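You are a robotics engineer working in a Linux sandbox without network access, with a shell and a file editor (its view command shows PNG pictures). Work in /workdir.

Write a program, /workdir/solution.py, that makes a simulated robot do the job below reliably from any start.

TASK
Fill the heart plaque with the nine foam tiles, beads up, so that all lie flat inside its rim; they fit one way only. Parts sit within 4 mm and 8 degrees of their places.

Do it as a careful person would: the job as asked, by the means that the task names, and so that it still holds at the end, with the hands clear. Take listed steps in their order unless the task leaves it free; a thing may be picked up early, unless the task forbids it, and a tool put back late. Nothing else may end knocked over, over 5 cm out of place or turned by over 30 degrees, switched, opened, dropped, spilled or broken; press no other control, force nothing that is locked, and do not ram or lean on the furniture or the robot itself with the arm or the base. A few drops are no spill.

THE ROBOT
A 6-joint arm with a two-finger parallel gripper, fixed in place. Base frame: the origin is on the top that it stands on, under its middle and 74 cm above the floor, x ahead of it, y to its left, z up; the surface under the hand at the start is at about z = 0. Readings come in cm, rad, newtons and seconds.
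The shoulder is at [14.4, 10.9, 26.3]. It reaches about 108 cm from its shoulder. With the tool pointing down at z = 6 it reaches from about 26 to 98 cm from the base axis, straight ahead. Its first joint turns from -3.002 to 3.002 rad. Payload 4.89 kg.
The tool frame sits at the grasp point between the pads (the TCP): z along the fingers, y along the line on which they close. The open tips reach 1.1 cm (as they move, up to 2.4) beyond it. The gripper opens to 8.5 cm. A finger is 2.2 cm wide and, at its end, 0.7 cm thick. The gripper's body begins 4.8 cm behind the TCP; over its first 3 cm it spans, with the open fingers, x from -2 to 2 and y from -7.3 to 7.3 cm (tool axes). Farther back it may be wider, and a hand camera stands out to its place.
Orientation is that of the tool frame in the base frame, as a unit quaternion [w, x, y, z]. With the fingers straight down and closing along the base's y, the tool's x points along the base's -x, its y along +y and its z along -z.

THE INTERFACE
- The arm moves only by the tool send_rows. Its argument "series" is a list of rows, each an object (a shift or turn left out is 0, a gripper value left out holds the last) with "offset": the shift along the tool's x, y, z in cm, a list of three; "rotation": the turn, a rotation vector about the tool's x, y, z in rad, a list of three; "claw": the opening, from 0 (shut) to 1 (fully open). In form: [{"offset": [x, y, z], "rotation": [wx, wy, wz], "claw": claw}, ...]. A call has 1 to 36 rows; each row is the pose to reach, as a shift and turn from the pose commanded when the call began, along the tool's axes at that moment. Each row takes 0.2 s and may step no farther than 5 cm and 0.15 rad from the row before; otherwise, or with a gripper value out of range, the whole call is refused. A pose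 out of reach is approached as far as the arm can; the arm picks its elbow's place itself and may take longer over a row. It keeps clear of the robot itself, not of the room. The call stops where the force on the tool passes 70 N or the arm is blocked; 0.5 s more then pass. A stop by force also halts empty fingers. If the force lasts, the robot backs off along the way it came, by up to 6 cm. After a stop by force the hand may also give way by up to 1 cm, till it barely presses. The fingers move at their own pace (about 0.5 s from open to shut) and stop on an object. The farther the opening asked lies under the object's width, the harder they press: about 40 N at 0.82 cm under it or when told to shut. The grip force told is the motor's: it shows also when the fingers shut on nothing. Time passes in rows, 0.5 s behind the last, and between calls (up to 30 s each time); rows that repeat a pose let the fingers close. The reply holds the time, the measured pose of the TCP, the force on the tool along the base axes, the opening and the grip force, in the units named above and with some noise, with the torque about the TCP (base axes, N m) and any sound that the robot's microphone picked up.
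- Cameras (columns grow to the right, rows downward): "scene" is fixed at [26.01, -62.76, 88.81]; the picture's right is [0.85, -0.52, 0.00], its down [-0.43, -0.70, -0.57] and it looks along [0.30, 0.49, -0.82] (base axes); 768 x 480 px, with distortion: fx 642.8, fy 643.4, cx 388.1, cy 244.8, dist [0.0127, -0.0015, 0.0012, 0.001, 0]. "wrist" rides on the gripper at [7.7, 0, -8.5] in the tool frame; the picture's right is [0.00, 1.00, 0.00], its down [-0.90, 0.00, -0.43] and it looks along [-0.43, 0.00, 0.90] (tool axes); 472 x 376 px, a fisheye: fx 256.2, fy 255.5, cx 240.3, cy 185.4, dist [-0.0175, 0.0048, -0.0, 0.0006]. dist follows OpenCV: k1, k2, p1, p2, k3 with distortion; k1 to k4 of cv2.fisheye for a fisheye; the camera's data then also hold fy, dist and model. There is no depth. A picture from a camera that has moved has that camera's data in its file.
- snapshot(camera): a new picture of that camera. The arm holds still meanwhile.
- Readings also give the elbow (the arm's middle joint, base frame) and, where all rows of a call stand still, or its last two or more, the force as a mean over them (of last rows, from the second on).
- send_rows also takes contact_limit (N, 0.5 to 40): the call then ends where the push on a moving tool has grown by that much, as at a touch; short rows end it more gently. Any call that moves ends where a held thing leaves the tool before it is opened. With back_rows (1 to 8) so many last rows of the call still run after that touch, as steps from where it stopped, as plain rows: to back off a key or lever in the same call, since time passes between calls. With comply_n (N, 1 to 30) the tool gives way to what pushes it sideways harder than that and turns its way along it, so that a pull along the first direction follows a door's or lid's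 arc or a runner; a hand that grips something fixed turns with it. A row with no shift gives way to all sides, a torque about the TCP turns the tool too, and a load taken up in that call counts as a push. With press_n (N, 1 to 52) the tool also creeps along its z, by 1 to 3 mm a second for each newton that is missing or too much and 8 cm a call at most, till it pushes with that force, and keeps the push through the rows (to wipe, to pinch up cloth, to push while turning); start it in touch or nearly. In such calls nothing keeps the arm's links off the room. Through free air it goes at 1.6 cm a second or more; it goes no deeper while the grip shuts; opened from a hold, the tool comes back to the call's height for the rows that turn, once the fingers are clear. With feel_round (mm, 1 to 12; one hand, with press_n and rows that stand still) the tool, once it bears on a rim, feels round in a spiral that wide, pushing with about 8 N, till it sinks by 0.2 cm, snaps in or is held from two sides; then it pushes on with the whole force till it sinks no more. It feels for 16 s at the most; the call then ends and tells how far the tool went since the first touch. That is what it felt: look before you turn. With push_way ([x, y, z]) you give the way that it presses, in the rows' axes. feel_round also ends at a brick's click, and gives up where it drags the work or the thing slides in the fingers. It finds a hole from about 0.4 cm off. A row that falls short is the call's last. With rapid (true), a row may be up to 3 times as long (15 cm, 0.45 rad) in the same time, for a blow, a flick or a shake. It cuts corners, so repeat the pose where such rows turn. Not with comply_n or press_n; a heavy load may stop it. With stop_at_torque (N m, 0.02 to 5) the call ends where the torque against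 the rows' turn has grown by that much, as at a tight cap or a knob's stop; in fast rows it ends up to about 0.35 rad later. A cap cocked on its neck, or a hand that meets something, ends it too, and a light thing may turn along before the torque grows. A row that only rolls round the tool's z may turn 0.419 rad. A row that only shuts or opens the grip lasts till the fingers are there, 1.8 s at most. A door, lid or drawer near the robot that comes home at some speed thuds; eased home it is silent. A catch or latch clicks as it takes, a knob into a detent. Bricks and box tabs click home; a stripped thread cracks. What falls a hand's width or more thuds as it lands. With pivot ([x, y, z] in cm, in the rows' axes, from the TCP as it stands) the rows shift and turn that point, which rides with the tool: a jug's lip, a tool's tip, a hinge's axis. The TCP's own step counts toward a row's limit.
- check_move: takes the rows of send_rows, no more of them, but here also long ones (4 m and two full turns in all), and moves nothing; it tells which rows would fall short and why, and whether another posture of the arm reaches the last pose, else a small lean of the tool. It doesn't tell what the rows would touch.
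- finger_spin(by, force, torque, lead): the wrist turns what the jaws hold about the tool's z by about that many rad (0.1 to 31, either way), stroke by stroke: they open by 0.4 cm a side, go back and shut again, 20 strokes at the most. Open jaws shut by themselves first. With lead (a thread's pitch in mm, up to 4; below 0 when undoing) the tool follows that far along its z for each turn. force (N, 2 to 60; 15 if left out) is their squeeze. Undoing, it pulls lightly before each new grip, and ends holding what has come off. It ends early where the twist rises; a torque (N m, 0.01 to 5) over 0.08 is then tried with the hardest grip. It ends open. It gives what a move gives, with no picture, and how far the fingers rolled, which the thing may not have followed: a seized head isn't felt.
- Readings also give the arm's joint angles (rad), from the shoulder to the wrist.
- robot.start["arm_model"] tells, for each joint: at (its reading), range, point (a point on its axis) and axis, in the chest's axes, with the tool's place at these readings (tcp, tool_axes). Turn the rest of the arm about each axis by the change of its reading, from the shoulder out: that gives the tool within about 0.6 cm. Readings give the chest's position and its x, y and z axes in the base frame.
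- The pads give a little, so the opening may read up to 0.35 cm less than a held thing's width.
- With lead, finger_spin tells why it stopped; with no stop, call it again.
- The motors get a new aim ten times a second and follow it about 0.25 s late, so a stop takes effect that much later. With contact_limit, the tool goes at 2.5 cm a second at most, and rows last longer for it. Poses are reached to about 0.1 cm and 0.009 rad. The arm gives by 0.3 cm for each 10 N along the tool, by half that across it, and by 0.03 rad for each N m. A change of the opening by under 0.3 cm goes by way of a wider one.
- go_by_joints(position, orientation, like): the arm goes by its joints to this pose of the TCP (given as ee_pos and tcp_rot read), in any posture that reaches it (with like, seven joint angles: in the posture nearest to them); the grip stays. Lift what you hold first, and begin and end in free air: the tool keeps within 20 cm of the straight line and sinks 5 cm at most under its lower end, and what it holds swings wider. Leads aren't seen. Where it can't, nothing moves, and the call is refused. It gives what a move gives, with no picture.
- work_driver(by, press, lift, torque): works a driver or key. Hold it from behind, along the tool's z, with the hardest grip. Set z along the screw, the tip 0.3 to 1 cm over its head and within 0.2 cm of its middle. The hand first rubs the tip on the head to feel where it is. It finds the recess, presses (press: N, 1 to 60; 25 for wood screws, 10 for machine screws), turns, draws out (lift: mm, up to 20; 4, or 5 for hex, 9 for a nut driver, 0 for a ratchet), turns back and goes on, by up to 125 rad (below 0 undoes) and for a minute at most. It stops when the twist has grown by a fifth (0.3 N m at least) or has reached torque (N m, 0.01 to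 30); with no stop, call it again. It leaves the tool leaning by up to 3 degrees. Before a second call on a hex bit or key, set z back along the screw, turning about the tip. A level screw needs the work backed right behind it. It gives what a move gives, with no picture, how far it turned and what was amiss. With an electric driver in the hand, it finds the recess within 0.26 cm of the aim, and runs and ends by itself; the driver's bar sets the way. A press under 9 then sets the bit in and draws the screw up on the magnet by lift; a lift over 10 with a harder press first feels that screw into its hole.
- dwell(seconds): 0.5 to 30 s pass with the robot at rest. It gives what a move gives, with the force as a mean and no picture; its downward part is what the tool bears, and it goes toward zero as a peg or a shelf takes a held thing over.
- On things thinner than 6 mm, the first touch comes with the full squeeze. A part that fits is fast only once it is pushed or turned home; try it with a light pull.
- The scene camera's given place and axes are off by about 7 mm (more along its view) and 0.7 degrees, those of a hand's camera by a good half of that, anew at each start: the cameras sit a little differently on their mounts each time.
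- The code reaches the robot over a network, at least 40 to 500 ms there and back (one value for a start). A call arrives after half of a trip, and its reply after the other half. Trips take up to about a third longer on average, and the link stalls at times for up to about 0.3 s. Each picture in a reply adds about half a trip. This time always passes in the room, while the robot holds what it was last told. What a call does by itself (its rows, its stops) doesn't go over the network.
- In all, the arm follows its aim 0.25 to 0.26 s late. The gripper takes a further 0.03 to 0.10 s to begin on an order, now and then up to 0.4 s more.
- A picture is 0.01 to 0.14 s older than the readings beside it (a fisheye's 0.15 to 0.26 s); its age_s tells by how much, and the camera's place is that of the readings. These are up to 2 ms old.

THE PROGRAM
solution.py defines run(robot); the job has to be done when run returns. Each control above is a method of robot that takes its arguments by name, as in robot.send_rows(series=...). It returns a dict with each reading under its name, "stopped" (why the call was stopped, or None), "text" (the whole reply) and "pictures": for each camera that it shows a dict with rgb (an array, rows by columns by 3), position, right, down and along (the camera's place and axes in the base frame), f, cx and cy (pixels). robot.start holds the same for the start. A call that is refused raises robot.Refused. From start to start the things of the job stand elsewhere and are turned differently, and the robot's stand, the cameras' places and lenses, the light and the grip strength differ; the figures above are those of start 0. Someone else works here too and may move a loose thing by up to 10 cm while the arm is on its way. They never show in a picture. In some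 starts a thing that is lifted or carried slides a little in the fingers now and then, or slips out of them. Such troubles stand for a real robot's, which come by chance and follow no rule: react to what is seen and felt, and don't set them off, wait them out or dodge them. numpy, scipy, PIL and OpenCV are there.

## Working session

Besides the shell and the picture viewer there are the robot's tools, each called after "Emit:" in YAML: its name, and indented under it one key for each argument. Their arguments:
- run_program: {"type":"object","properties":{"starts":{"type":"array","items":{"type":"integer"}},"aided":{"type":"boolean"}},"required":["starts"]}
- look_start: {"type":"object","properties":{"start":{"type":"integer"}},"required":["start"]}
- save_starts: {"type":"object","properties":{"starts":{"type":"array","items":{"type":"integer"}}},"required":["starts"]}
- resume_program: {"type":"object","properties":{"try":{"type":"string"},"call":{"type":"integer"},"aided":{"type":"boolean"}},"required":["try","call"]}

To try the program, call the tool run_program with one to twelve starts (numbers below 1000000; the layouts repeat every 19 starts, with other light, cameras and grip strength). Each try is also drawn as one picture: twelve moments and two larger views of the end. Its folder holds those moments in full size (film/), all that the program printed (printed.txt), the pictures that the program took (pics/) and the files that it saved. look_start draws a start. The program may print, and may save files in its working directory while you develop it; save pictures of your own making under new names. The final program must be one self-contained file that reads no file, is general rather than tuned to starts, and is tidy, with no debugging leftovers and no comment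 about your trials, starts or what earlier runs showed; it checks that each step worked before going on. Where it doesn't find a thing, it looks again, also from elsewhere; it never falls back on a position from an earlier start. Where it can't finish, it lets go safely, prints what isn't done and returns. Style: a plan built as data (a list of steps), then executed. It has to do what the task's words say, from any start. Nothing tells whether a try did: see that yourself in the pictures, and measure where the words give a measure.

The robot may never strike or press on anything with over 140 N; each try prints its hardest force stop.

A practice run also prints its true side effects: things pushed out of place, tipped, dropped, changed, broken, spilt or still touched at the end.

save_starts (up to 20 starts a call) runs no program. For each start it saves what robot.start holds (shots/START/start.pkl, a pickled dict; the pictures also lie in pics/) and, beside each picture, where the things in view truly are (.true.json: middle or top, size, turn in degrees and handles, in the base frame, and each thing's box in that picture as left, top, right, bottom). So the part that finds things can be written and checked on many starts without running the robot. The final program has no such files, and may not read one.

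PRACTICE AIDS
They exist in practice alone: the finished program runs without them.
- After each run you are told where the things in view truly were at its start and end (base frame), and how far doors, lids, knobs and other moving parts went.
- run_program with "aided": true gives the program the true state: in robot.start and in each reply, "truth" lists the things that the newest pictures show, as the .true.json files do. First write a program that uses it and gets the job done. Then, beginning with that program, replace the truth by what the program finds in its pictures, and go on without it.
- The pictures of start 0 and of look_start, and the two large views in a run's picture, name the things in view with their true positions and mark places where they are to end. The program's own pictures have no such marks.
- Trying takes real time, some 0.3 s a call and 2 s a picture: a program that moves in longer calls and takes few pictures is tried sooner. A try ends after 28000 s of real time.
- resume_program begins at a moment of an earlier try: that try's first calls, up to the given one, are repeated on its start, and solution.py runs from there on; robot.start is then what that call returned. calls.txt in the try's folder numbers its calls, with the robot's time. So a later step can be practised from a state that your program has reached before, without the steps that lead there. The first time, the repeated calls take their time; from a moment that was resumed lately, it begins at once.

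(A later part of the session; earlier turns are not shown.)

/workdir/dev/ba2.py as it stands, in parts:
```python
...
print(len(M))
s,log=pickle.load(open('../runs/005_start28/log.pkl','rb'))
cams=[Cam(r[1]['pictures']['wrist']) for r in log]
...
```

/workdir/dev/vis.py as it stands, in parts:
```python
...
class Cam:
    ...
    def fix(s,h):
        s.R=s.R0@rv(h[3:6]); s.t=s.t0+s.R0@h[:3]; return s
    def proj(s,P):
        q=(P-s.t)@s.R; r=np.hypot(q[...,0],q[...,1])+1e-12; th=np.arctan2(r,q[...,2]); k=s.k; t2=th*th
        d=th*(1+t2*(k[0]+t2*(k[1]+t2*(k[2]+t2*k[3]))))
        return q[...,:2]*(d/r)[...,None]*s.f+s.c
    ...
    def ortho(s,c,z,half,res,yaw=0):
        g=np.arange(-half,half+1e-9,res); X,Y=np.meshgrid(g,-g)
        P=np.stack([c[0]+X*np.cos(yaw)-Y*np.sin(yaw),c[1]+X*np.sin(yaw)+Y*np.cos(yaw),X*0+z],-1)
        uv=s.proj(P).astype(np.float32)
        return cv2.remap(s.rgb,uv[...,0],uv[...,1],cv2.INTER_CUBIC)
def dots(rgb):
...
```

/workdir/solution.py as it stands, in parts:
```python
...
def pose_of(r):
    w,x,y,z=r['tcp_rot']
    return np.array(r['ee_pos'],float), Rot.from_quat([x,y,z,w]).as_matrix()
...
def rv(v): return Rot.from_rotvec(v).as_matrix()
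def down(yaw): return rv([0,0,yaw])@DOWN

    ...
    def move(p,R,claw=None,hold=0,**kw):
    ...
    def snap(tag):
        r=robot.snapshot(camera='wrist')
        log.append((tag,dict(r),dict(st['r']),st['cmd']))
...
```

```bash
cd /workdir/dev; cat > t1.py <<'EOF'
from vis import *
np.set_printoptions(precision=3,suppress=True,linewidth=170)
s,log=pickle.load(open('../runs/003_start9/log.pkl','rb'))
z=np.load('ba_003_start9_10.npz')['z']; h=z[:6].copy(); h[:3]+=0.15*np.array([0,-0.43,-0.903])
cams=[Cam(r[1]['pictures']['wrist']).fix(h) for r in log]
T=s['truth']; T=T['things'] if isinstance(T,dict) else T
T=[t for t in T if t['name']=='foam tile']
if __name__=='__main__':
  out=[]
  for i,t in enumerate(T):
    o=np.mean([cams[9+4*i+k].ortho(t['centre'],t['foot_top_z'][0]+0.6,4.5,0.02,np.radians(t['yaw'])) for k in range(4)],0).astype(np.uint8)
    out.append(o[...,::-1])
  a=np.vstack([np.hstack(out[j:j+3]) for j in (0,3,6)])
  cv2.imwrite('../tmp/a.png',a)
EOF
python3 t1.py
```

```text
(no output)
```

View /workdir/tmp/a.png

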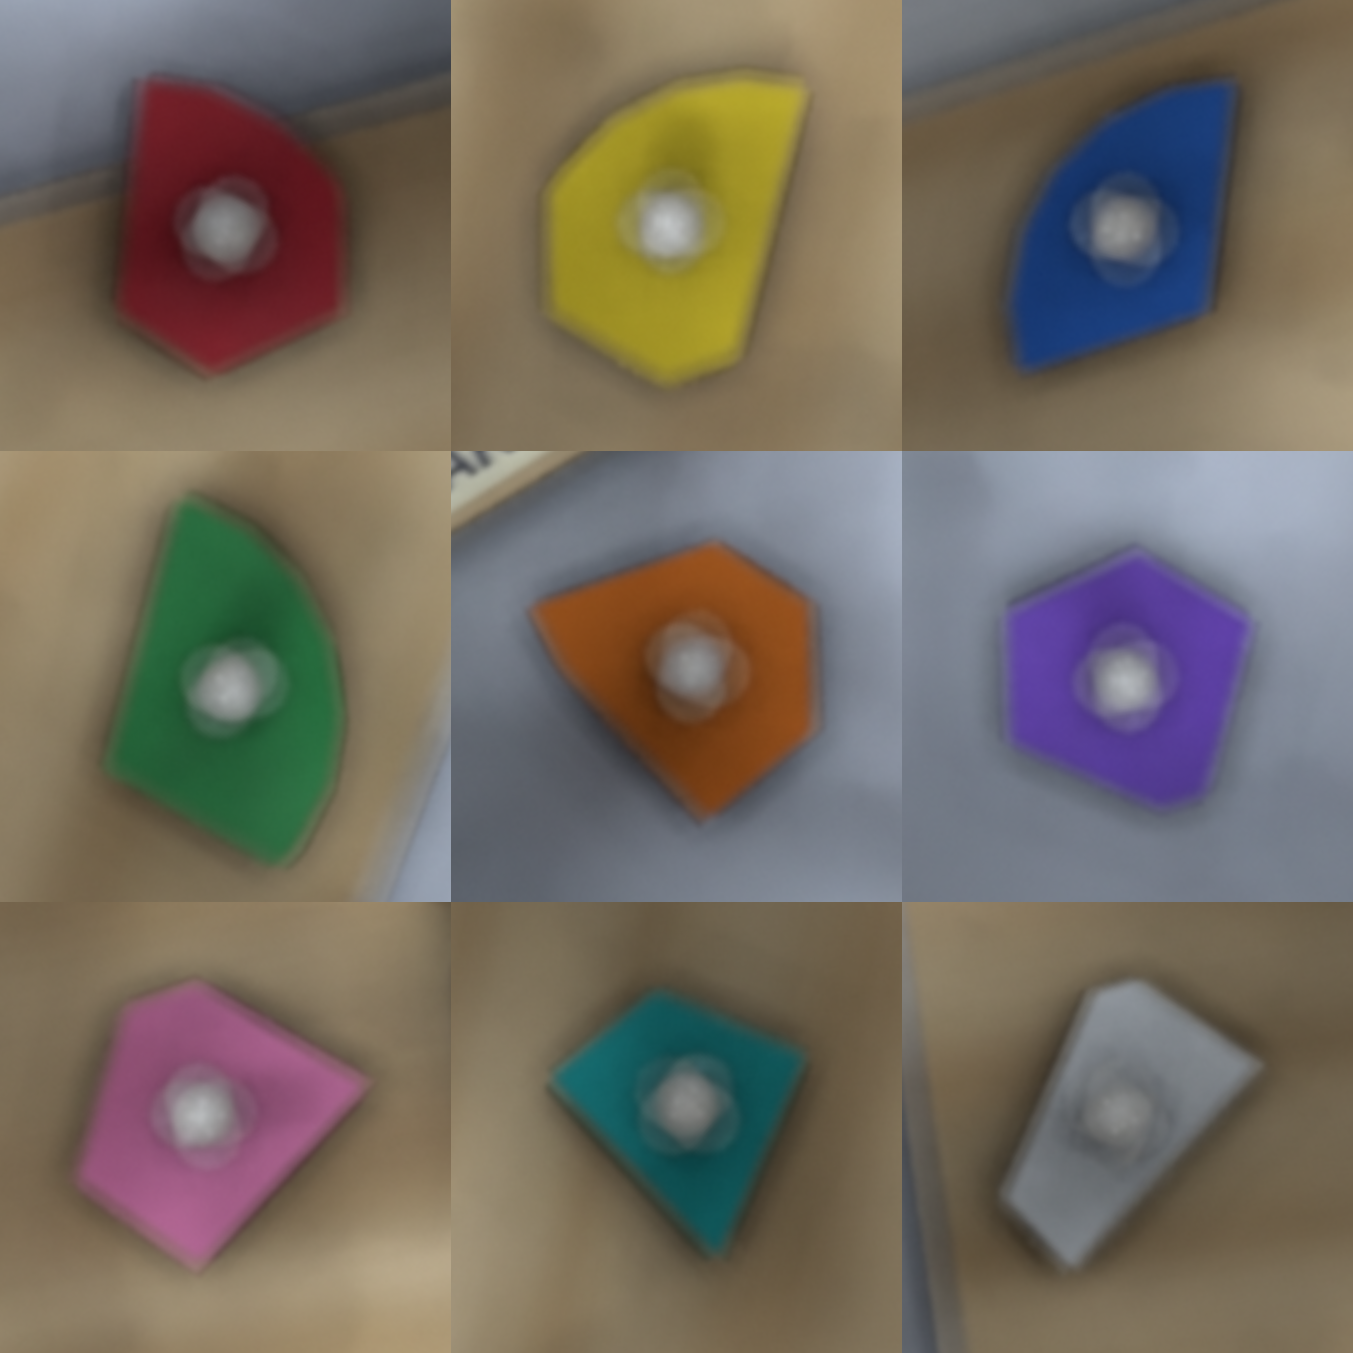

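```bash
cd /workdir/dev; cat > t2.py <<'EOF'
from t1 import *
G=dict(red=[(143,75),(215,88),(283,125),(340,185),(342,312),(210,375),(117,315)],
yellow=[(545,190),(603,128),(672,87),(745,72),(808,80),(742,358),(668,387),(546,315)],
blue=[(1236,78),(1213,310),(1022,374),(1010,305),(1022,235),(1055,170),(1108,118),(1172,87)],
green=[(185,493),(245,523),(298,575),(333,640),(344,712),(333,790),(288,868),(107,770)],
orange=[(532,608),(715,540),(815,603),(815,730),(705,820),(565,675)],
purple=[(1006,608),(1137,546),(1253,617),(1205,795),(1163,808),(1006,738)],
pink=[(122,1008),(197,978),(372,1080),(197,1270),(76,1182)],
teal=[(660,988),(806,1053),(718,1262),(549,1078)],
white=[(1092,992),(1138,978),(1263,1065),(1070,1270),(1002,1197)])
def measure(c,uv,n,white):
    o=np.arange(-6,6.01,0.25); q=(uv[:,None]+n[:,None]*o[None,:,None]).astype(np.float32)
    im=c.rgb.astype(np.float32)
    I=np.stack([ndi.map_coordinates(im[...,k],[q[...,1],q[...,0]],order=3) for k in range(3)],-1)
    a=I[:,(o>=-5)&(o<=-3.5)].mean(1); b=I[:,(o>=2.5)&(o<=4)].mean(1)
    if white: d=b-a
    else:
        u=a/np.linalg.norm(a,axis=1,keepdims=True); d=b-u*(u*b).sum(1,keepdims=True)
    pr=(I*d[:,None]).sum(-1); g=ndi.gaussian_filter1d(pr,2,axis=1,order=1)
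    g[:,np.abs(o)>3]=0; k=g.argmax(1).clip(1,len(o)-2); r=np.arange(len(k))
    return o[k]+0.25*0.5*(g[r,k-1]-g[r,k+1])/(g[r,k-1]-2*g[r,k]+g[r,k+1]-1e-9)
res={}
for i,(name,g) in enumerate(G.items()):
    t=T[i]; V=((np.array(g)-[225+451*(i%3),225+451*(i//3)])/[50,-50])[::-1]
    R=rv([0,0,np.radians(t['yaw'])]); white=name=='white'
    L=np.linalg.norm(np.roll(V,-1,0)-V,axis=1)
    e=np.concatenate([[k]*int(l/0.1) for k,l in enumerate(L)]); f=np.concatenate([np.linspace(0.15/l,1-0.15/l,int(l/0.1)) for l in L])
    def samples(x,c):
        V=x[2:].reshape(-1,2); E=np.roll(V,-1,0)-V
        P=np.c_[V[e]+E[e]*f[:,None],np.zeros(len(e))]@R.T+[t['centre'][0],t['centre'][1],x[0]]
        Ew=np.c_[E[e],np.zeros(len(e))]@R.T; N=np.c_[Ew[:,1],-Ew[:,0],Ew[:,2]]
        face=((c.t-P)*N).sum(1)>0
        P[face,2]-=x[1]
        uv=c.proj(P); d=c.proj(P+Ew*0.01)-uv; d/=np.linalg.norm(d,axis=1,keepdims=True)
        return uv,np.c_[-d[:,1],d[:,0]]
    x=np.r_[t['foot_top_z'][0]+0.55,0 if white else 0.55,V.ravel()]
    cs=cams[9+4*i:13+4*i]
    for it in range(4):
        ms=[]
        for c in cs:
            uv,n=samples(x,c); ms.append((uv+n*measure(c,uv,n,white)[:,None],n))
        fun=lambda x:np.concatenate([((samples(x,c)[0]-q)*n).sum(1) for c,(q,n) in zip(cs,ms)]+[(x[2:]-V.ravel())*0.5])
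        r=least_squares(fun,x,loss='soft_l1',f_scale=0.3); x=r.x
    res[name]=x[2:].reshape(-1,2)
    print(name,x[0]-t['foot_top_z'][0],x[1],np.std(r.fun),np.ptp(res[name],axis=0),t['size'],(res[name].max(0)+res[name].min(0))/2)
    E=np.roll(res[name],-1,0)-res[name]; print('   ',np.linalg.norm(E,axis=1),np.degrees(np.arctan2(E[:,1],E[:,0])).round(1))
pickle.dump(res,open('shapes.pkl','wb'))
EOF
python3 t2.py; python3 -c "
import numpy as np
np.set_printoptions(precision=3,suppress=True,linewidth=170)
M=np.load('ba_005_start28_10.npz')['M']; E=np.roll(M,-1,0)-M
print(M[:2],M[-2:],M[68:72]);print(np.linalg.norm(E,axis=1).mean());print(np.degrees(np.arctan2(E[:,1],E[:,0])).round(0))"
```

```text
red 0.21820583841689478 0.445214537348099 0.4534487786477256 [4.578 5.993] [4.5, 5.9, 2.0] [ 0.092 -0.028]
    [2.287 2.946 2.593 1.747 1.561 1.445 4.767] [-33.2  25.3  90.5 134.7 153.5 171.9 -96. ]
yellow 0.16960710563321524 0.4578531645537261 0.8830183556708066 [5.234 6.269] [5.1, 6.1, 2.0] [ 0.001 -0.065]
    [2.736 1.532 5.769 1.155 1.52  1.607 1.671 2.671] [ -31.    17.8   75.6  169.4 -171.7 -151.1 -134.5  -90.3]
blue 0.2689481950936081 0.39622494886398263 0.6633161222381512 [4.568 5.956] [4.4, 5.9, 2.0] [-0.123 -0.018]
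    [1.536 1.404 1.41  1.5   1.387 3.976 4.735 1.306] [-152.8 -135.5 -117.2 -100.1  -80.7   18.4   83.1 -172.6]
green 0.23899277186478884 0.39442556777831694 0.3619675328877667 [4.768 7.632] [4.7, 7.4, 2.0] [-0.021 -0.084]
    [4.132 1.894 1.529 1.438 1.503 1.428 1.555 5.75 ] [ -30.2   60.1   80.5   98.2  116.9  134.7  153.2 -105. ]
orange 0.44583843059524186 0.9207051697291146 0.8705087334348316 [5.604 5.54 ] [5.6, 5.6, 2.0] [-0.088 -0.104]
    [4.162 2.748 2.519 2.282 3.871 1.379] [ -46.6   39.7   91.2  146.4 -160.5  -62.7]
purple 0.2658252685373881 0.4484536919528291 0.400183726638816 [5.019 5.228] [4.9, 5.1, 2.0] [ 0.017 -0.072]
    [3.36  0.953 3.657 2.735 2.956 2.637] [ -23.6   16.9   74.9  148.7 -155.1  -88.3]
pink 0.20062311647891518 0.1359748261971128 0.5705535902481624 [6.122 5.899] [5.8, 5.7, 2.0] [-0.047  0.049]
    [3.13  5.228 4.104 1.622 3.742] [ -35.3   47.   149.6 -162.3 -106.1]
teal 0.33119461256723204 0.5459416110147786 0.4865345933189282 [5.13  5.396] [5.1, 5.4, 2.0] [0.037 0.068]
    [4.973 4.436 3.273 2.762] [ -47.1   66.8  156.3 -140.6]
white 0.300363226723001 0.09425894483434925 0.8732780001329262 [5.214 5.945] [5.1, 5.8, 2.0] [0.063 0.039]
    [2.007 5.708 3.019 0.938 4.603] [ -47.    47.6  145.1 -164.2 -113.5]
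[[-0.018 -8.637]
 [ 0.268 -8.354]] [[-0.56  -8.044]
 [-0.286 -8.343]] [[ 0.433  6.723]
 [ 0.132  6.441]
 [-0.12   6.428]
 [-0.425  6.708]]
0.39828753155302876
[  45.   46.   47.   48.   48.   47.   47.   48.   48.   47.   48.   48.   47.   47.   48.   48.   48.   47.   47.   47.   47.   48.   47.   47.   47.   48.   47.   47.
   48.   47.   61.   64.   63.   63.   81.   81.   81.   81.   97.   99.  100.   99.  116.  117.  117.  116.  135.  135.  134.  135.  153.  153.  153.  152.  172.  170.
  172.  171. -170. -172. -171. -171. -153. -154. -154. -152. -135. -134. -137. -177.  137.  135.  135.  152.  152.  153.  153.  170.  171.  170.  173. -172. -172. -171.
 -172. -153. -152. -154. -153. -135. -135. -135. -136. -118. -116. -117. -118.  -99.  -97. -100.  -98.  -83.  -80.  -81.  -81.  -63.  -63.  -63.  -62.  -47.  -48.  -47.
  -47.  -48.  -47.  -47.  -48.  -47.  -47.  -47.  -47.  -48.  -47.  -48.  -48.  -47.  -47.  -48.  -48.  -46.  -48.  -48.  -47.  -48.  -48.  -47.  -47.  -48.  -48.]
```

```bash
cd /workdir/dev; cat > t3.py <<'EOF'
from vis import *
np.set_printoptions(precision=3,suppress=True,linewidth=170)
B=np.load('ba_005_start28_10.npz'); M=B['M']; z=B['z']
def half(a,b,r,c):
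    t=np.radians(np.arange(-36,145,18)); V=np.vstack([[0,-c],np.c_[a+r*np.cos(t),b+r*np.sin(t)]])
    V[-1]-=V[-1,0]; return V
def outline(*p):
    V=half(*p); return np.vstack([V,V[-2:0:-1]*[-1,1]])
def dotm(p,n=139):
    V=outline(*p); V=np.vstack([V,V[:1]]); s=np.r_[0,np.cumsum(np.linalg.norm(np.diff(V,axis=0),axis=1))]
    u=np.arange(n)/n*s[-1]; return np.c_[np.interp(u,s,V[:,0]),np.interp(u,s,V[:,1])]
r=least_squares(lambda x:(dotm(x[:4])@rv([0,0,x[5]])[:2,:2].T+[x[4],0]-M).ravel(),[4,3.2,5.1,8.6,0,0],loss='soft_l1',f_scale=0.01)
print(r.x,np.std(r.fun),np.abs(r.fun).max()); p=r.x[:4]
s,log=pickle.load(open('../runs/005_start28/log.pkl','rb'))
V=outline(*p); E=np.roll(V,-1,0)-V; L=np.linalg.norm(E,axis=1)
e=np.concatenate([[k]*int(l/0.3) for k,l in enumerate(L)]); f=np.concatenate([np.linspace(0.4/l,1-0.4/l,int(l/0.3)) for l in L])
P=V[e]+E[e]*f[:,None]+z[6:8]; N=np.c_[E[e,1],-E[e,0]]/L[e,None]
W=np.c_[dotm(p)+z[6:8],np.full(139,z[9])]
rows=[]
for i in list(range(1,20,2))+[26]:
    c=Cam(log[i][1]['pictures']['wrist']); D=dots(c.rgb); h=z[:6]
    uv=c.fix(h).proj(W); d,j=cKDTree(D).query(uv); ok=d<1.2
    c.fix(least_squares(lambda h:np.r_[(c.fix(h).proj(W[ok])-D[j[ok]]).ravel(),(h-z[:6])[3:]*1000],h,loss='soft_l1',f_scale=0.3).x)
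    o=np.arange(0.15,2,0.01); Q=P[:,None]-N[:,None]*o[None,:,None]; Q=np.concatenate([Q,np.full(Q.shape[:2]+(1,),z[9])],-1)
    uv=c.proj(Q); im=c.rgb[...,0].astype(float)-0.8*c.rgb[...,2]
    I=ndi.map_coordinates(im,[uv[...,1],uv[...,0]]); k=ndi.gaussian_filter1d(I,2,axis=1,order=1).argmax(1)
    q=P-N*o[k,None]; slope=((q-c.t[:2])*N).sum(1)/(c.t[2]-z[9])
    ok=(uv[:,0,1]>5)&(uv[:,0,1]<220)
    rows.append(np.c_[slope,o[k]][ok])
rows=np.vstack(rows)
for a in np.arange(-0.5,1,0.07):
    m=(rows[:,0]>a)&(rows[:,0]<a+0.07)
    if m.sum()>4: print(np.median(rows[m],0),m.sum())
S=pickle.load(open('shapes.pkl','rb'))
names=list(S)
pos=dict(red=(-2.3,4.8),yellow=(2.7,4.7),blue=(-6.4,4.8),green=(6.3,3.9),orange=(-5.5,0),purple=(0,0),pink=(4.3,-0.9),teal=(-2.6,-3.6),white=(1.3,-5))
def edges(V):
    E=np.roll(V,-1,0)-V; L=np.linalg.norm(E,axis=1); return V+E/2,np.c_[E[:,1],-E[:,0]]/L[:,None],L
A=[];b=[];tag=[]
hm,hn,hl=edges(V)
for i,a in enumerate(names):
    m,n,l=edges(S[a])
    for k in range(len(m)):
        got=False
        for j,bb in enumerate(names):
            m2,n2,l2=edges(S[bb])
            for k2 in range(len(m2)):
                if j!=i and n[k]@n2[k2]<-0.99 and np.linalg.norm(m[k]+pos[a]-m2[k2]-pos[bb])<1.2:
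                    got=True
                    if j>i:
                        row=np.zeros(20); nn=(n[k]-n2[k2])/2; row[2*j:2*j+2]=nn; row[2*i:2*i+2]=-nn; row[18]=-1; A.append(row); b.append(nn@(m[k]-m2[k2])); tag.append((a,bb))
        if not got:
            k2=np.argmax(hn@n[k]-(hm[:,0]*pos[a][0]<0)*0.01*(a!='white'))
            row=np.zeros(20); row[2*i:2*i+2]=hn[k2]; row[19]=1; A.append(row); b.append(hn[k2]@(hm[k2]-m[k])); tag.append((a,k2))
x=np.linalg.lstsq(np.array(A),np.array(b),rcond=None)[0]
print(x); print([(t,round(float(v),2)) for t,v in zip(tag,np.array(A)@x-b)])
pickle.dump({n:S[n]+x[2*i:2*i+2] for i,n in enumerate(names)},open('placed.pkl','wb'))
im=np.full((1000,1000,3),255,np.uint8)
def dr(V,col): cv2.polylines(im,[np.int32((V*[50,-50]+500)*16)],True,col,1,cv2.LINE_AA,4)
dr(V,(0,0,0))
for i,n in enumerate(names): dr(S[n]+x[2*i:2*i+2],(0,0,255)); cv2.putText(im,n,tuple(np.int32(x[2*i:2*i+2]*[50,-50]+480)),0,0.6,(0,0,0))
cv2.imwrite('../tmp/a.png',im)
EOF
python3 t3.py
```

```text
[ 3.997  3.17   5.097  8.638 -0.006 -0.001] 0.005569417555384876 0.019952748525066788
[-0.111  0.44 ] 8
[-0.035  0.47 ] 49
[0.027 0.49 ] 85
[0.092 0.52 ] 136
[0.143 0.59 ] 78
[0.237 0.63 ] 126
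[0.299 0.66 ] 113
[0.372 0.72 ] 126
[0.439 0.76 ] 63
[0.51 0.82] 147
[0.587 0.86 ] 43
[0.639 0.9  ] 88
[0.749 0.95 ] 65
[0.799 0.99 ] 40
[0.881 1.07 ] 10
[0.935 1.08 ] 5
[1.007 1.15 ] 30
[-2.397  4.823  2.625  4.767 -6.244  4.795  6.267  3.895 -5.463  0.313 -0.269  0.432  4.406 -0.945 -2.321 -3.703  1.108 -5.06   0.056  0.459]
[(('red', 'orange'), 0.07), (('red', 'purple'), -0.02), (('red', 'yellow'), -0.01), (('red', np.int64(11)), -0.02), (('red', np.int64(12)), -0.03), (('red', np.int64(13)), -0.01), (('red', 'blue'), -0.03), (('yellow', 'purple'), -0.0), (('yellow', 'pink'), -0.05), (('yellow', 'green'), 0.02), (('yellow', np.int64(7)), 0.03), (('yellow', np.int64(8)), 0.03), (('yellow', np.int64(9)), -0.01), (('yellow', np.int64(10)), -0.01), (('blue', np.int64(15)), -0.02), (('blue', np.int64(16)), -0.0), (('blue', np.int64(17)), 0.01), (('blue', np.int64(18)), 0.01), (('blue', np.int64(19)), 0.02), (('blue', 'orange'), 0.04), (('blue', np.int64(14)), -0.02), (('green', 'pink'), -0.04), (('green', np.int64(1)), -0.02), (('green', np.int64(2)), -0.0), (('green', np.int64(3)), 0.01), (('green', np.int64(4)), 0.01), (('green', np.int64(5)), 0.02), (('green', np.int64(6)), 0.01), (('orange', np.int64(21)), -0.06), (('orange', 'teal'), 0.06), (('orange', 'purple'), -0.0), (('orange', np.int64(20)), -0.02), (('purple', 'teal'), -0.01), (('purple', 'white'), 0.0), (('purple', 'pink'), -0.02), (('pink', 'white'), -0.06), (('pink', np.int64(0)), 0.06), (('teal', np.int64(21)), -0.02), (('teal', 'white'), 0.06), (('white', np.int64(21)), 0.08), (('white', np.int64(0)), -0.04)]
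```

View /workdir/tmp/a.png

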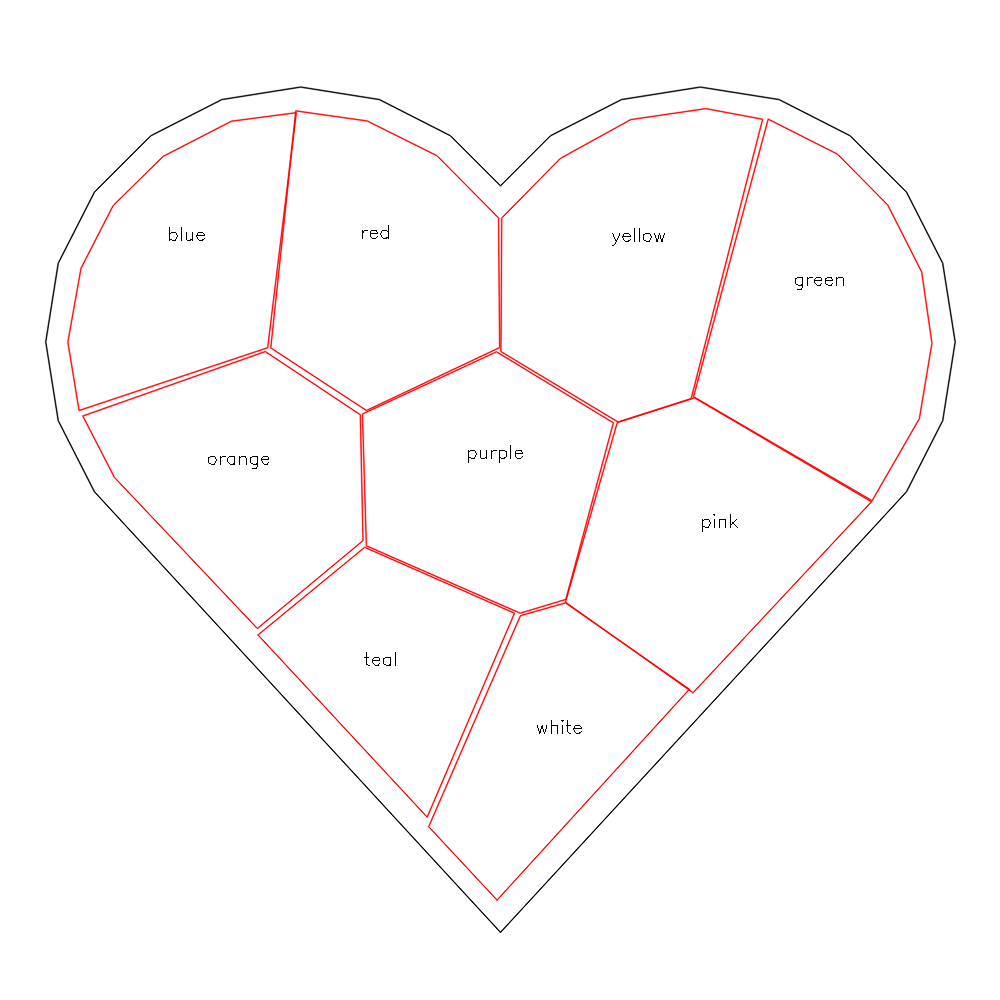

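```bash
cd /workdir; python3 - <<'EOF'
s=open('solution.py').read()
head=s.split("    T=robot.start['truth']")[0]
open('dev/head.py','w').write(head)
open('solution.py','w').write(head+'''
    T=robot.start['truth']
    if isinstance(T,dict): T=T['things']
    c=np.array([50.5,30.5,0]); C=c
    az=np.arctan2(c[1],c[0]-6)-0.25; AZ=az
    for y,dx,dy,z,tx,ty in [(-2.4,-3,4,8,0,0),(-1.2,-6,0,8,0,0),(-1.2,0,0,9,0,0.4),(0,-3,0,9,0.35,0),(0,-3,0,9,-0.35,0),(0.8,-3,4,6,0,0),(0.8,-3,-4,6,0,0),(2.0,0,0,7,0,0.4),(2.0,-4,0,13,0,0)]:
        R=down(az+y)
        move(c+R[:,0]*dx+R[:,1]*dy+[0,0,z],R@rv([tx,ty,0]),hold=4); snap('cal')
    tiles=[t for t in T if t['name']=='foam tile']
    for i,t in enumerate(tiles):
        c=np.r_[t['centre'][:2],0]; az=np.arctan2(c[1],c[0]-6)-0.25
        R=down(az+1.57)
        move(np.r_[st['cmd'][0][:2],12],st['cmd'][1])
        move(c+[0,0,12],R)
        for dx,dy in ((-6.5,0),(-2,3),(-2,-3),(1,0)):
            move(c+R[:,0]*dx+R[:,1]*dy+[0,0,t['centre'][2]+3],R,hold=4); snap(tuple(t['size']))
    move(np.r_[st['cmd'][0][:2],12],st['cmd'][1])
    R=down(AZ); p=C+[0,0,8]
    move(p,R,hold=3)
    rng=np.random.default_rng(0)
    for trial in range(10):
        goal=C+np.r_[rng.uniform(-6,6,2),7]; R=down(AZ+rng.uniform(-1,1)); p=goal.copy()
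        print('trial',trial)
        for k in range(7):
            r=move(p,R,hold=2 if trial%2 else 0)
            e=np.array(r['ee_pos'])-goal; print('   e',np.round(e,2))
            p=p-0.7*e
        r=move(p-[0,0,1],R,hold=1); print('   e',np.round(np.array(r['ee_pos'])-goal,2))
    for i,bead,dest,cl in ((5,(0,0),(-0.27,0.43),0.0),(8,(-0.1,0.4),(1.05,-4.7),0.1),(3,(0.1,-0.2),(5.9,3.7),0.0)):
        t=tiles[i]; Y=rv([0,0,np.radians(t['yaw'])]); b=np.r_[t['centre'][:2],t['foot_top_z'][0]]+Y@np.r_[bead,0]
        az=np.arctan2(b[1],b[0]-6)-0.25
        y=az+(np.radians(t['yaw'])+AZ-az)/2
        move(np.r_[st['cmd'][0][:2],9],st['cmd'][1])
        move(b+[0,0,8],down(y),claw=0.33)
        move(b+[0,0,3.3],down(y),hold=2,contact_limit=5); snap('pre')
        r=move(b+[0,0,3.3],down(y),claw=cl,hold=3); snap('shut'); print(r['text'])
        move(b+[0,0,8],down(y),hold=2); snap('lift')
        d=C+np.r_[dest,0]+np.r_[bead,0]; R=down(y-np.radians(t['yaw']))
        move(d+[0,0,8],R,hold=2)
        move(d+[0,0,6],R,hold=2); snap('hover')
        r=robot.send_rows(series=[{'offset':[0,0,0.1*k]} for k in range(1,16)],contact_limit=4); print(r['text']); st['r']=r; st['cmd']=pose_of(r); snap('down')
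        r=robot.send_rows(series=[{'claw':0.3}]*3); print(r['text']); st['r']=r; snap('open')
        move(d+[0,0,8],R,hold=3); snap('after')
    R=down(AZ)
    move(C+[0,0,9],R,claw=1)
    move(C+[0,0,7]+R[:,0]*-4,R@rv([0,-0.7,0]),hold=3); snap('side')
    move(C+[0,0,12],R)
    pickle.dump((robot.start,log),open('log.pkl','wb'))
''')
EOF
```

```text
(no output)
```

Emit:
run_program:
  starts: [18]
  aided: true

```text
start 18: the program ran to its end; ended at 362 s after 245 calls; force stops 0; side effects: none; picture: runs/006_start18/film.png
truly, at the start (base frame, cm): foam tile middle [49.7, 9.6, 1.0], turned 15.0 degrees; foam tile middle [54.3, 46.3, 1.8], turned -170.0 degrees; foam tile middle [81.0, 35.5, 1.8], turned -171.0 degrees; foam tile middle [27.6, 29.1, 1.8], turned 174.0 degrees; foam tile middle [58.4, 8.0, 1.0], turned 89.0 degrees; foam tile middle [19.7, 28.2, 1.8], turned 125.0 degrees; foam tile middle [40.3, 54.8, 1.0], turned -41.0 degrees; foam tile middle [77.5, 17.1, 1.8], turned -144.0 degrees; foam tile middle [72.7, 28.4, 1.8], turned -180.0 degrees; heart plaque middle [50.5, 30.3, 1.6], turned 0.0 degrees; heart mosaic board middle [50.5, 30.5, 0.8], turned 0.0 degrees; white paper pad middle [16.0, 58.5, 1.5], turned -1.0 degrees
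truly, at the end (base frame, cm): foam tile middle [42.2, 10.6, 1.0], turned 17.0 degrees; foam tile middle [54.3, 46.3, 1.8], turned -170.0 degrees; foam tile middle [81.0, 35.5, 1.8], turned -171.0 degrees; foam tile middle [56.2, 34.4, 2.7], turned 0.0 degrees; foam tile middle [58.4, 8.0, 1.0], turned 89.0 degrees; foam tile middle [50.2, 31.1, 2.7], turned 0.0 degrees; foam tile middle [40.3, 54.8, 1.0], turned -41.0 degrees; foam tile middle [77.5, 17.1, 1.8], turned -144.0 degrees; foam tile middle [51.8, 25.6, 2.7], turned 0.0 degrees; heart plaque middle [50.5, 30.3, 1.6], turned 0.0 degrees; heart mosaic board middle [50.5, 30.5, 0.8], turned 0.0 degrees
5  0.0029] None 330.8 2.83 [-0.3, -0.9, 0.8]
move [27.52 29.31  4.1 ] err [-0.231  0.121  0.28 ] [0.0014 0.0062 0.0012] None 333.9 2.83 [-1.1, 0.7, -0.3]
move [27.52 29.31  4.1 ] err [-0.231  0.111  0.29 ] [0.0014 0.0062 0.0012] None 336.2 1.25 [-0.1, -0.1, 0.6]
clock: 336.2
ee_pos: [27.29, 29.42, 4.39]
tcp_rot: [0.001, 0.852, -0.524, -0.003]
contact_force: [-0.1, -0.1, 0.6]
mean force: [0.15, 0.08, 0.41]
wrist_torque: [0.03, -0.01, 0.03]
width: 1.25
gripper_force: 21.9
joint angles: [0.564, 0.33, 0.0, 2.552, 2.875, 1.567, -1.475]
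elbow: [17.4, 8.18, 66.67]
joints allow a turn about the tool's z of: [4.538, -1.571]
chest position: [0.0, 0.02, 26.3]
chest axes: [[1.0, 0.0, 0.0], [0.0, 1.0, 0.0], [0.0, 0.0, 1.0]]
move [27.52 29.31  8.8 ] err [-0.111  0.131  0.26 ] [-0.0003  0.0072  0.0012] None 338.2 1.25 [0.0, -0.6, 0.5]
move [56.5 34.   8. ] err [ 0.04 -0.01 -0.08] [-0.0008  0.0027  0.0049] None 344.3 1.25 [0.4, -0.5, 0.8]
move [56.5 34.   6. ] err [-0.03  0.03  0.04] [-0.0008  0.0027  0.0049] None 345.7 1.25 [0.0, 0.0, -0.5]
clock: 349.2
ee_pos: [56.49, 34.06, 5.19]
tcp_rot: [-0.001, 0.477, 0.879, -0.001]
contact_force: [-0.2, 0.0, -0.4]
wrist_torque: [0.02, 0.02, 0.0]
width: 1.25
gripper_force: 22.2
joint angles: [0.372, 0.641, 0.0, 1.84, 2.478, 1.569, 1.367]
elbow: [29.52, 9.89, 60.4]
joints allow a turn about the tool's z of: [1.571, -4.363]
chest position: [0.0, 0.02, 26.3]
chest axes: [[1.0, 0.0, 0.0], [0.0, 1.0, 0.0], [0.0, 0.0, 1.0]]
stopped in row 11: the force on the tool changed by as much as was asked; the commanded pose now lies on the row's line, as far along as the tool got
clock: 351.3
ee_pos: [56.49, 34.06, 5.18]
tcp_rot: [-0.001, 0.477, 0.879, -0.001]
contact_force: [1.1, 0.8, -0.2]
mean force: [-0.04, -0.16, 0.02]
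wrist_torque: [-0.01, -0.01, 0.0]
width: 2.5
gripper_force: 0.0
joint angles: [0.372, 0.641, 0.0, 1.84, 2.478, 1.569, 1.367]
elbow: [29.52, 9.89, 60.4]
joints allow a turn about the tool's z of: [1.571, -4.363]
chest position: [0.0, 0.02, 26.3]
chest axes: [[1.0, 0.0, 0.0], [0.0, 1.0, 0.0], [0.0, 0.0, 1.0]]
move [56.5 34.   8. ] err [-0.2  -0.11  0.17] [ 0.001   0.0018 -0.004 ] None 353.3 2.5 [-0.6, 0.7, -0.5]
move [50.5 30.5  9. ] err [-0.06  0.   -0.09] [ 0.0016  0.0023 -0.0031] None 356.7 8.52 [-0.5, 0.1, 0.5]
move [54.26 31.87  7.  ] err [-0.086 -0.035  0.01 ] [-0.0009  0.0037 -0.0043] None 359.3 8.52 [-1.1, -0.1, 0.4]
move [50.5 30.5 12. ] err [-0.09 -0.09  0.1 ] [ 0.0016  0.0023 -0.0031] None 361.7 8.52 [0.3, -0.6, -0.1]
```

```bash
cd /workdir; grep -E '^trial|^   e' runs/006_start18/printed.txt | tr -d '\n' | sed 's/trial/\ntrial/g; s/   e//g'; echo; sed -n '/^trial 9/,$p' runs/006_start18/printed.txt | tail -n +18 | grep -E '^move|ee_pos|force|width|stopped' | cut -c1-150 | head -44
```

```text
trial 0 [-0.08  0.14 -0.07] [ 0.02 -0.01 -0.06] [ 0.04 -0.03  0.05] [ 0.04 -0.03  0.04] [ 0.04 -0.01 -0.08] [-0.11  0.01  0.04] [ 0.02 -0.02  0.01] [-0.01 -0.05 -0.99]
trial 1 [-0.03  0.11  0.01] [ 0.02  0.03 -0.09] [-0.04 -0.03 -0.01] [-0.04 -0.03 -0.01] [-0.04 -0.03 -0.01] [ 0.03  0.01 -0.01] [ 0.03  0.01 -0.01] [-0.03 -0.03 -1.01]
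trial 2 [ 0.09  0.19 -0.12] [-0.06 -0.03  0.  ] [ 0.05 -0.03  0.01] [ 0.05 -0.03  0.01] [ 0.05 -0.03  0.01] [-0.02  0.05  0.  ] [-0.11 -0.02 -0.01] [ 0.04  0.09 -1.  ]
trial 3 [-0.11  0.02  0.09] [-0.   -0.01 -0.05] [-0.   -0.01 -0.05] [0.02 0.13 0.01] [-0.01 -0.04  0.  ] [0.07 0.04 0.01] [0.07 0.04 0.01] [ 0.02 -0.03 -1.04]
trial 4 [0.07 0.07 0.02] [0.06 0.1  0.03] [-0.01  0.01  0.02] [-0.04 -0.07 -0.01] [ 0.05 -0.    0.  ] [-0.04  0.09 -0.01] [-0.05 -0.08  0.  ] [-0.01  0.07 -0.97]
trial 5 [-0.12  0.    0.24] [ 0.01  0.02 -0.05] [ 0.02  0.02 -0.05] [ 0.02  0.02 -0.05] [ 0.11  0.01 -0.03] [-0.1  -0.01 -0.03] [-0.02  0.05 -0.06] [ 0.06 -0.03 -1.04]
trial 6 [-0.07  0.08  0.08] [-0.03 -0.07  0.02] [ 0.04  0.01 -0.1 ] [-0.07 -0.06  0.03] [0.02 0.02 0.  ] [0.02 0.02 0.01] [-0.06  0.07  0.  ] [ 0.04 -0.08 -1.08]
trial 7 [ 0.08 -0.06  0.05] [0.01 0.04 0.03] [-0.    0.03 -0.06] [-0.    0.03 -0.06] [-0.    0.03 -0.06] [-0.    0.03 -0.06] [-0.06 -0.01 -0.02] [-0.09  0.08 -1.  ]
trial 8 [ 0.07  0.12 -0.14] [0.01 0.03 0.05] [ 0.02 -0.11 -0.06] [-0.08 -0.03 -0.03] [-0.01  0.05 -0.05] [-0.    0.03  0.06] [-0.01  0.03  0.05] [ 0.05 -0.04 -1.03]
trial 9 [ 0.03  0.08 -0.23] [-0.    0.07 -0.1 ] [-0.05  0.    0.02] [0.09 0.   0.01] [-0.   -0.07  0.1 ] [-0.04 -0.03  0.06] [ 0.02  0.02 -0.02] [-0.03 -0.01 -1.08]
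move [56.24 32.66  9.  ] err [ 0.125  0.03  -0.22 ] [ 0.0013  0.0025 -0.0026] None 275.8 8.52 [0.0, 0.0, 0.7]
move [19.7 28.2  8.8] err [-0.12 -0.07  0.33] [ 0.0002 -0.0028  0.0019] None 278.7 2.78 [1.3, 0.6, 0.1]
move [19.7 28.2  4.1] err [-0.1   0.06  0.19] [ 0.      0.     -0.0009] None 281.8 2.78 [0.0, 0.1, 0.8]
move [19.7 28.2  4.1] err [-0.09  0.06  0.21] [ 0.0002 -0.0028 -0.0009] None 284.0 1.22 [0.3, 0.4, 0.9]
ee_pos: [19.61, 28.26, 4.31]
contact_force: [0.3, 0.4, 0.9]
mean force: [0.03, -0.19, 0.33]
width: 1.22
gripper_force: 22.3
move [19.7 28.2  8.8] err [-0.03  0.12  0.07] [ 0.      0.     -0.0009] None 286.1 1.22 [-0.4, 0.3, -0.1]
move [50.23 30.93  8.  ] err [0.17 0.18 0.02] [0.0029 0.0034 0.0004] None 291.0 1.22 [0.8, -0.6, 0.1]
move [50.23 30.93  6.  ] err [-0.03  0.14  0.03] [0.0029 0.0034 0.0028] None 292.4 1.22 [-1.1, 0.1, 0.8]
ee_pos: [50.29, 31.05, 5.19]
contact_force: [-0.2, 0.2, 0.9]
width: 1.22
gripper_force: 21.6
stopped in row 10: the force on the tool changed by as much as was asked; the commanded pose now lies on the row's line, as far along as the tool got
ee_pos: [50.28, 30.88, 5.19]
contact_force: [0.1, 0.1, -0.4]
mean force: [-0.04, -0.04, -0.06]
width: 2.5
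gripper_force: 0.0
move [50.23 30.93  8.  ] err [-0.01  0.02  0.16] [-0.0048 -0.0029  0.0028] None 299.9 2.5 [0.1, -0.8, -1.0]
move [50.23 30.93  9.  ] err [-0.11  0.09  0.18] [-0.0048 -0.0029  0.0028] None 301.3 2.5 [1.0, -1.3, 0.4]
move [72.8 28.   8.8] err [ 0.06 -0.18  0.2 ] [-0.0053 -0.0035 -0.0035] None 303.8 2.79 [0.5, 0.7, -0.4]
move [72.8 28.   4.1] err [ 0.1  -0.2  -0.03] [-0.0065 -0.0051 -0.0007] None 306.9 2.79 [0.4, -0.5, -0.1]
move [72.8 28.   4.1] err [ 0.1  -0.21 -0.01] [-0.0065 -0.0051 -0.0007] None 309.1 1.2 [0.1, 0.4, 0.0]
ee_pos: [72.9, 27.79, 4.09]
contact_force: [0.1, 0.4, 0.0]
mean force: [-0.07, 0.1, -0.17]
width: 1.2
gripper_force: 9.1
move [72.8 28.   8.8] err [-0.14 -0.2   0.19] [-0.0065 -0.0051 -0.0007] None 311.2 1.2 [0.8, -0.3, 0.6]
move [51.45 26.2   8.  ] err [-0.06  0.08 -0.02] [-0.0033 -0.0075 -0.0051] None 317.5 1.2 [0.0, 0.4, 0.5]
move [51.45 26.2   6.  ] err [-0.06  0.07 -0.15] [-0.0049 -0.0063 -0.0051] None 318.9 1.2 [-0.4, -1.1, 0.6]
ee_pos: [51.44, 26.12, 4.95]
contact_force: [0.2, -0.1, 0.2]
width: 1.2
gripper_force: 9.8
stopped in row 14: the force on the tool changed by as much as was asked; the commanded pose now lies on the row's line, as far along as the tool got
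ee_pos: [51.44, 26.12, 4.94]
contact_force: [0.4, -0.2, 0.1]
mean force: [0.12, 0.35, 0.22]
width: 2.58
```

```bash
cd /workdir/dev; python3 -c "
from vis import *
s,log=pickle.load(open('../runs/006_start18/log.pkl','rb'))
print([(i,l[0]) for i,l in enumerate(log)][44:])
ims=[l[1]['pictures']['wrist']['rgb'][...,::-1] for l in log]
def crop(i,x,y,h=80): return cv2.resize(ims[i][y-h:y+h,x-h:x+h],(480,480),interpolation=cv2.INTER_CUBIC)
sel=[crop(45,240,220),crop(46,240,220),crop(54,240,220),crop(55,240,220),crop(61,240,220),crop(62,240,188,188),crop(63,240,188,188),crop(63,230,200,60)]
cv2.imwrite('../tmp/a.png',np.vstack([np.hstack(sel[j:j+4]) for j in (0,4)]))
"
```

```text
[(44, (5.1, 5.8, 2.0)), (45, 'pre'), (46, 'shut'), (47, 'lift'), (48, 'hover'), (49, 'down'), (50, 'open'), (51, 'after'), (52, 'pre'), (53, 'shut'), (54, 'lift'), (55, 'hover'), (56, 'down'), (57, 'open'), (58, 'after'), (59, 'pre'), (60, 'shut'), (61, 'lift'), (62, 'hover'), (63, 'down'), (64, 'open'), (65, 'after'), (66, 'side')]
```

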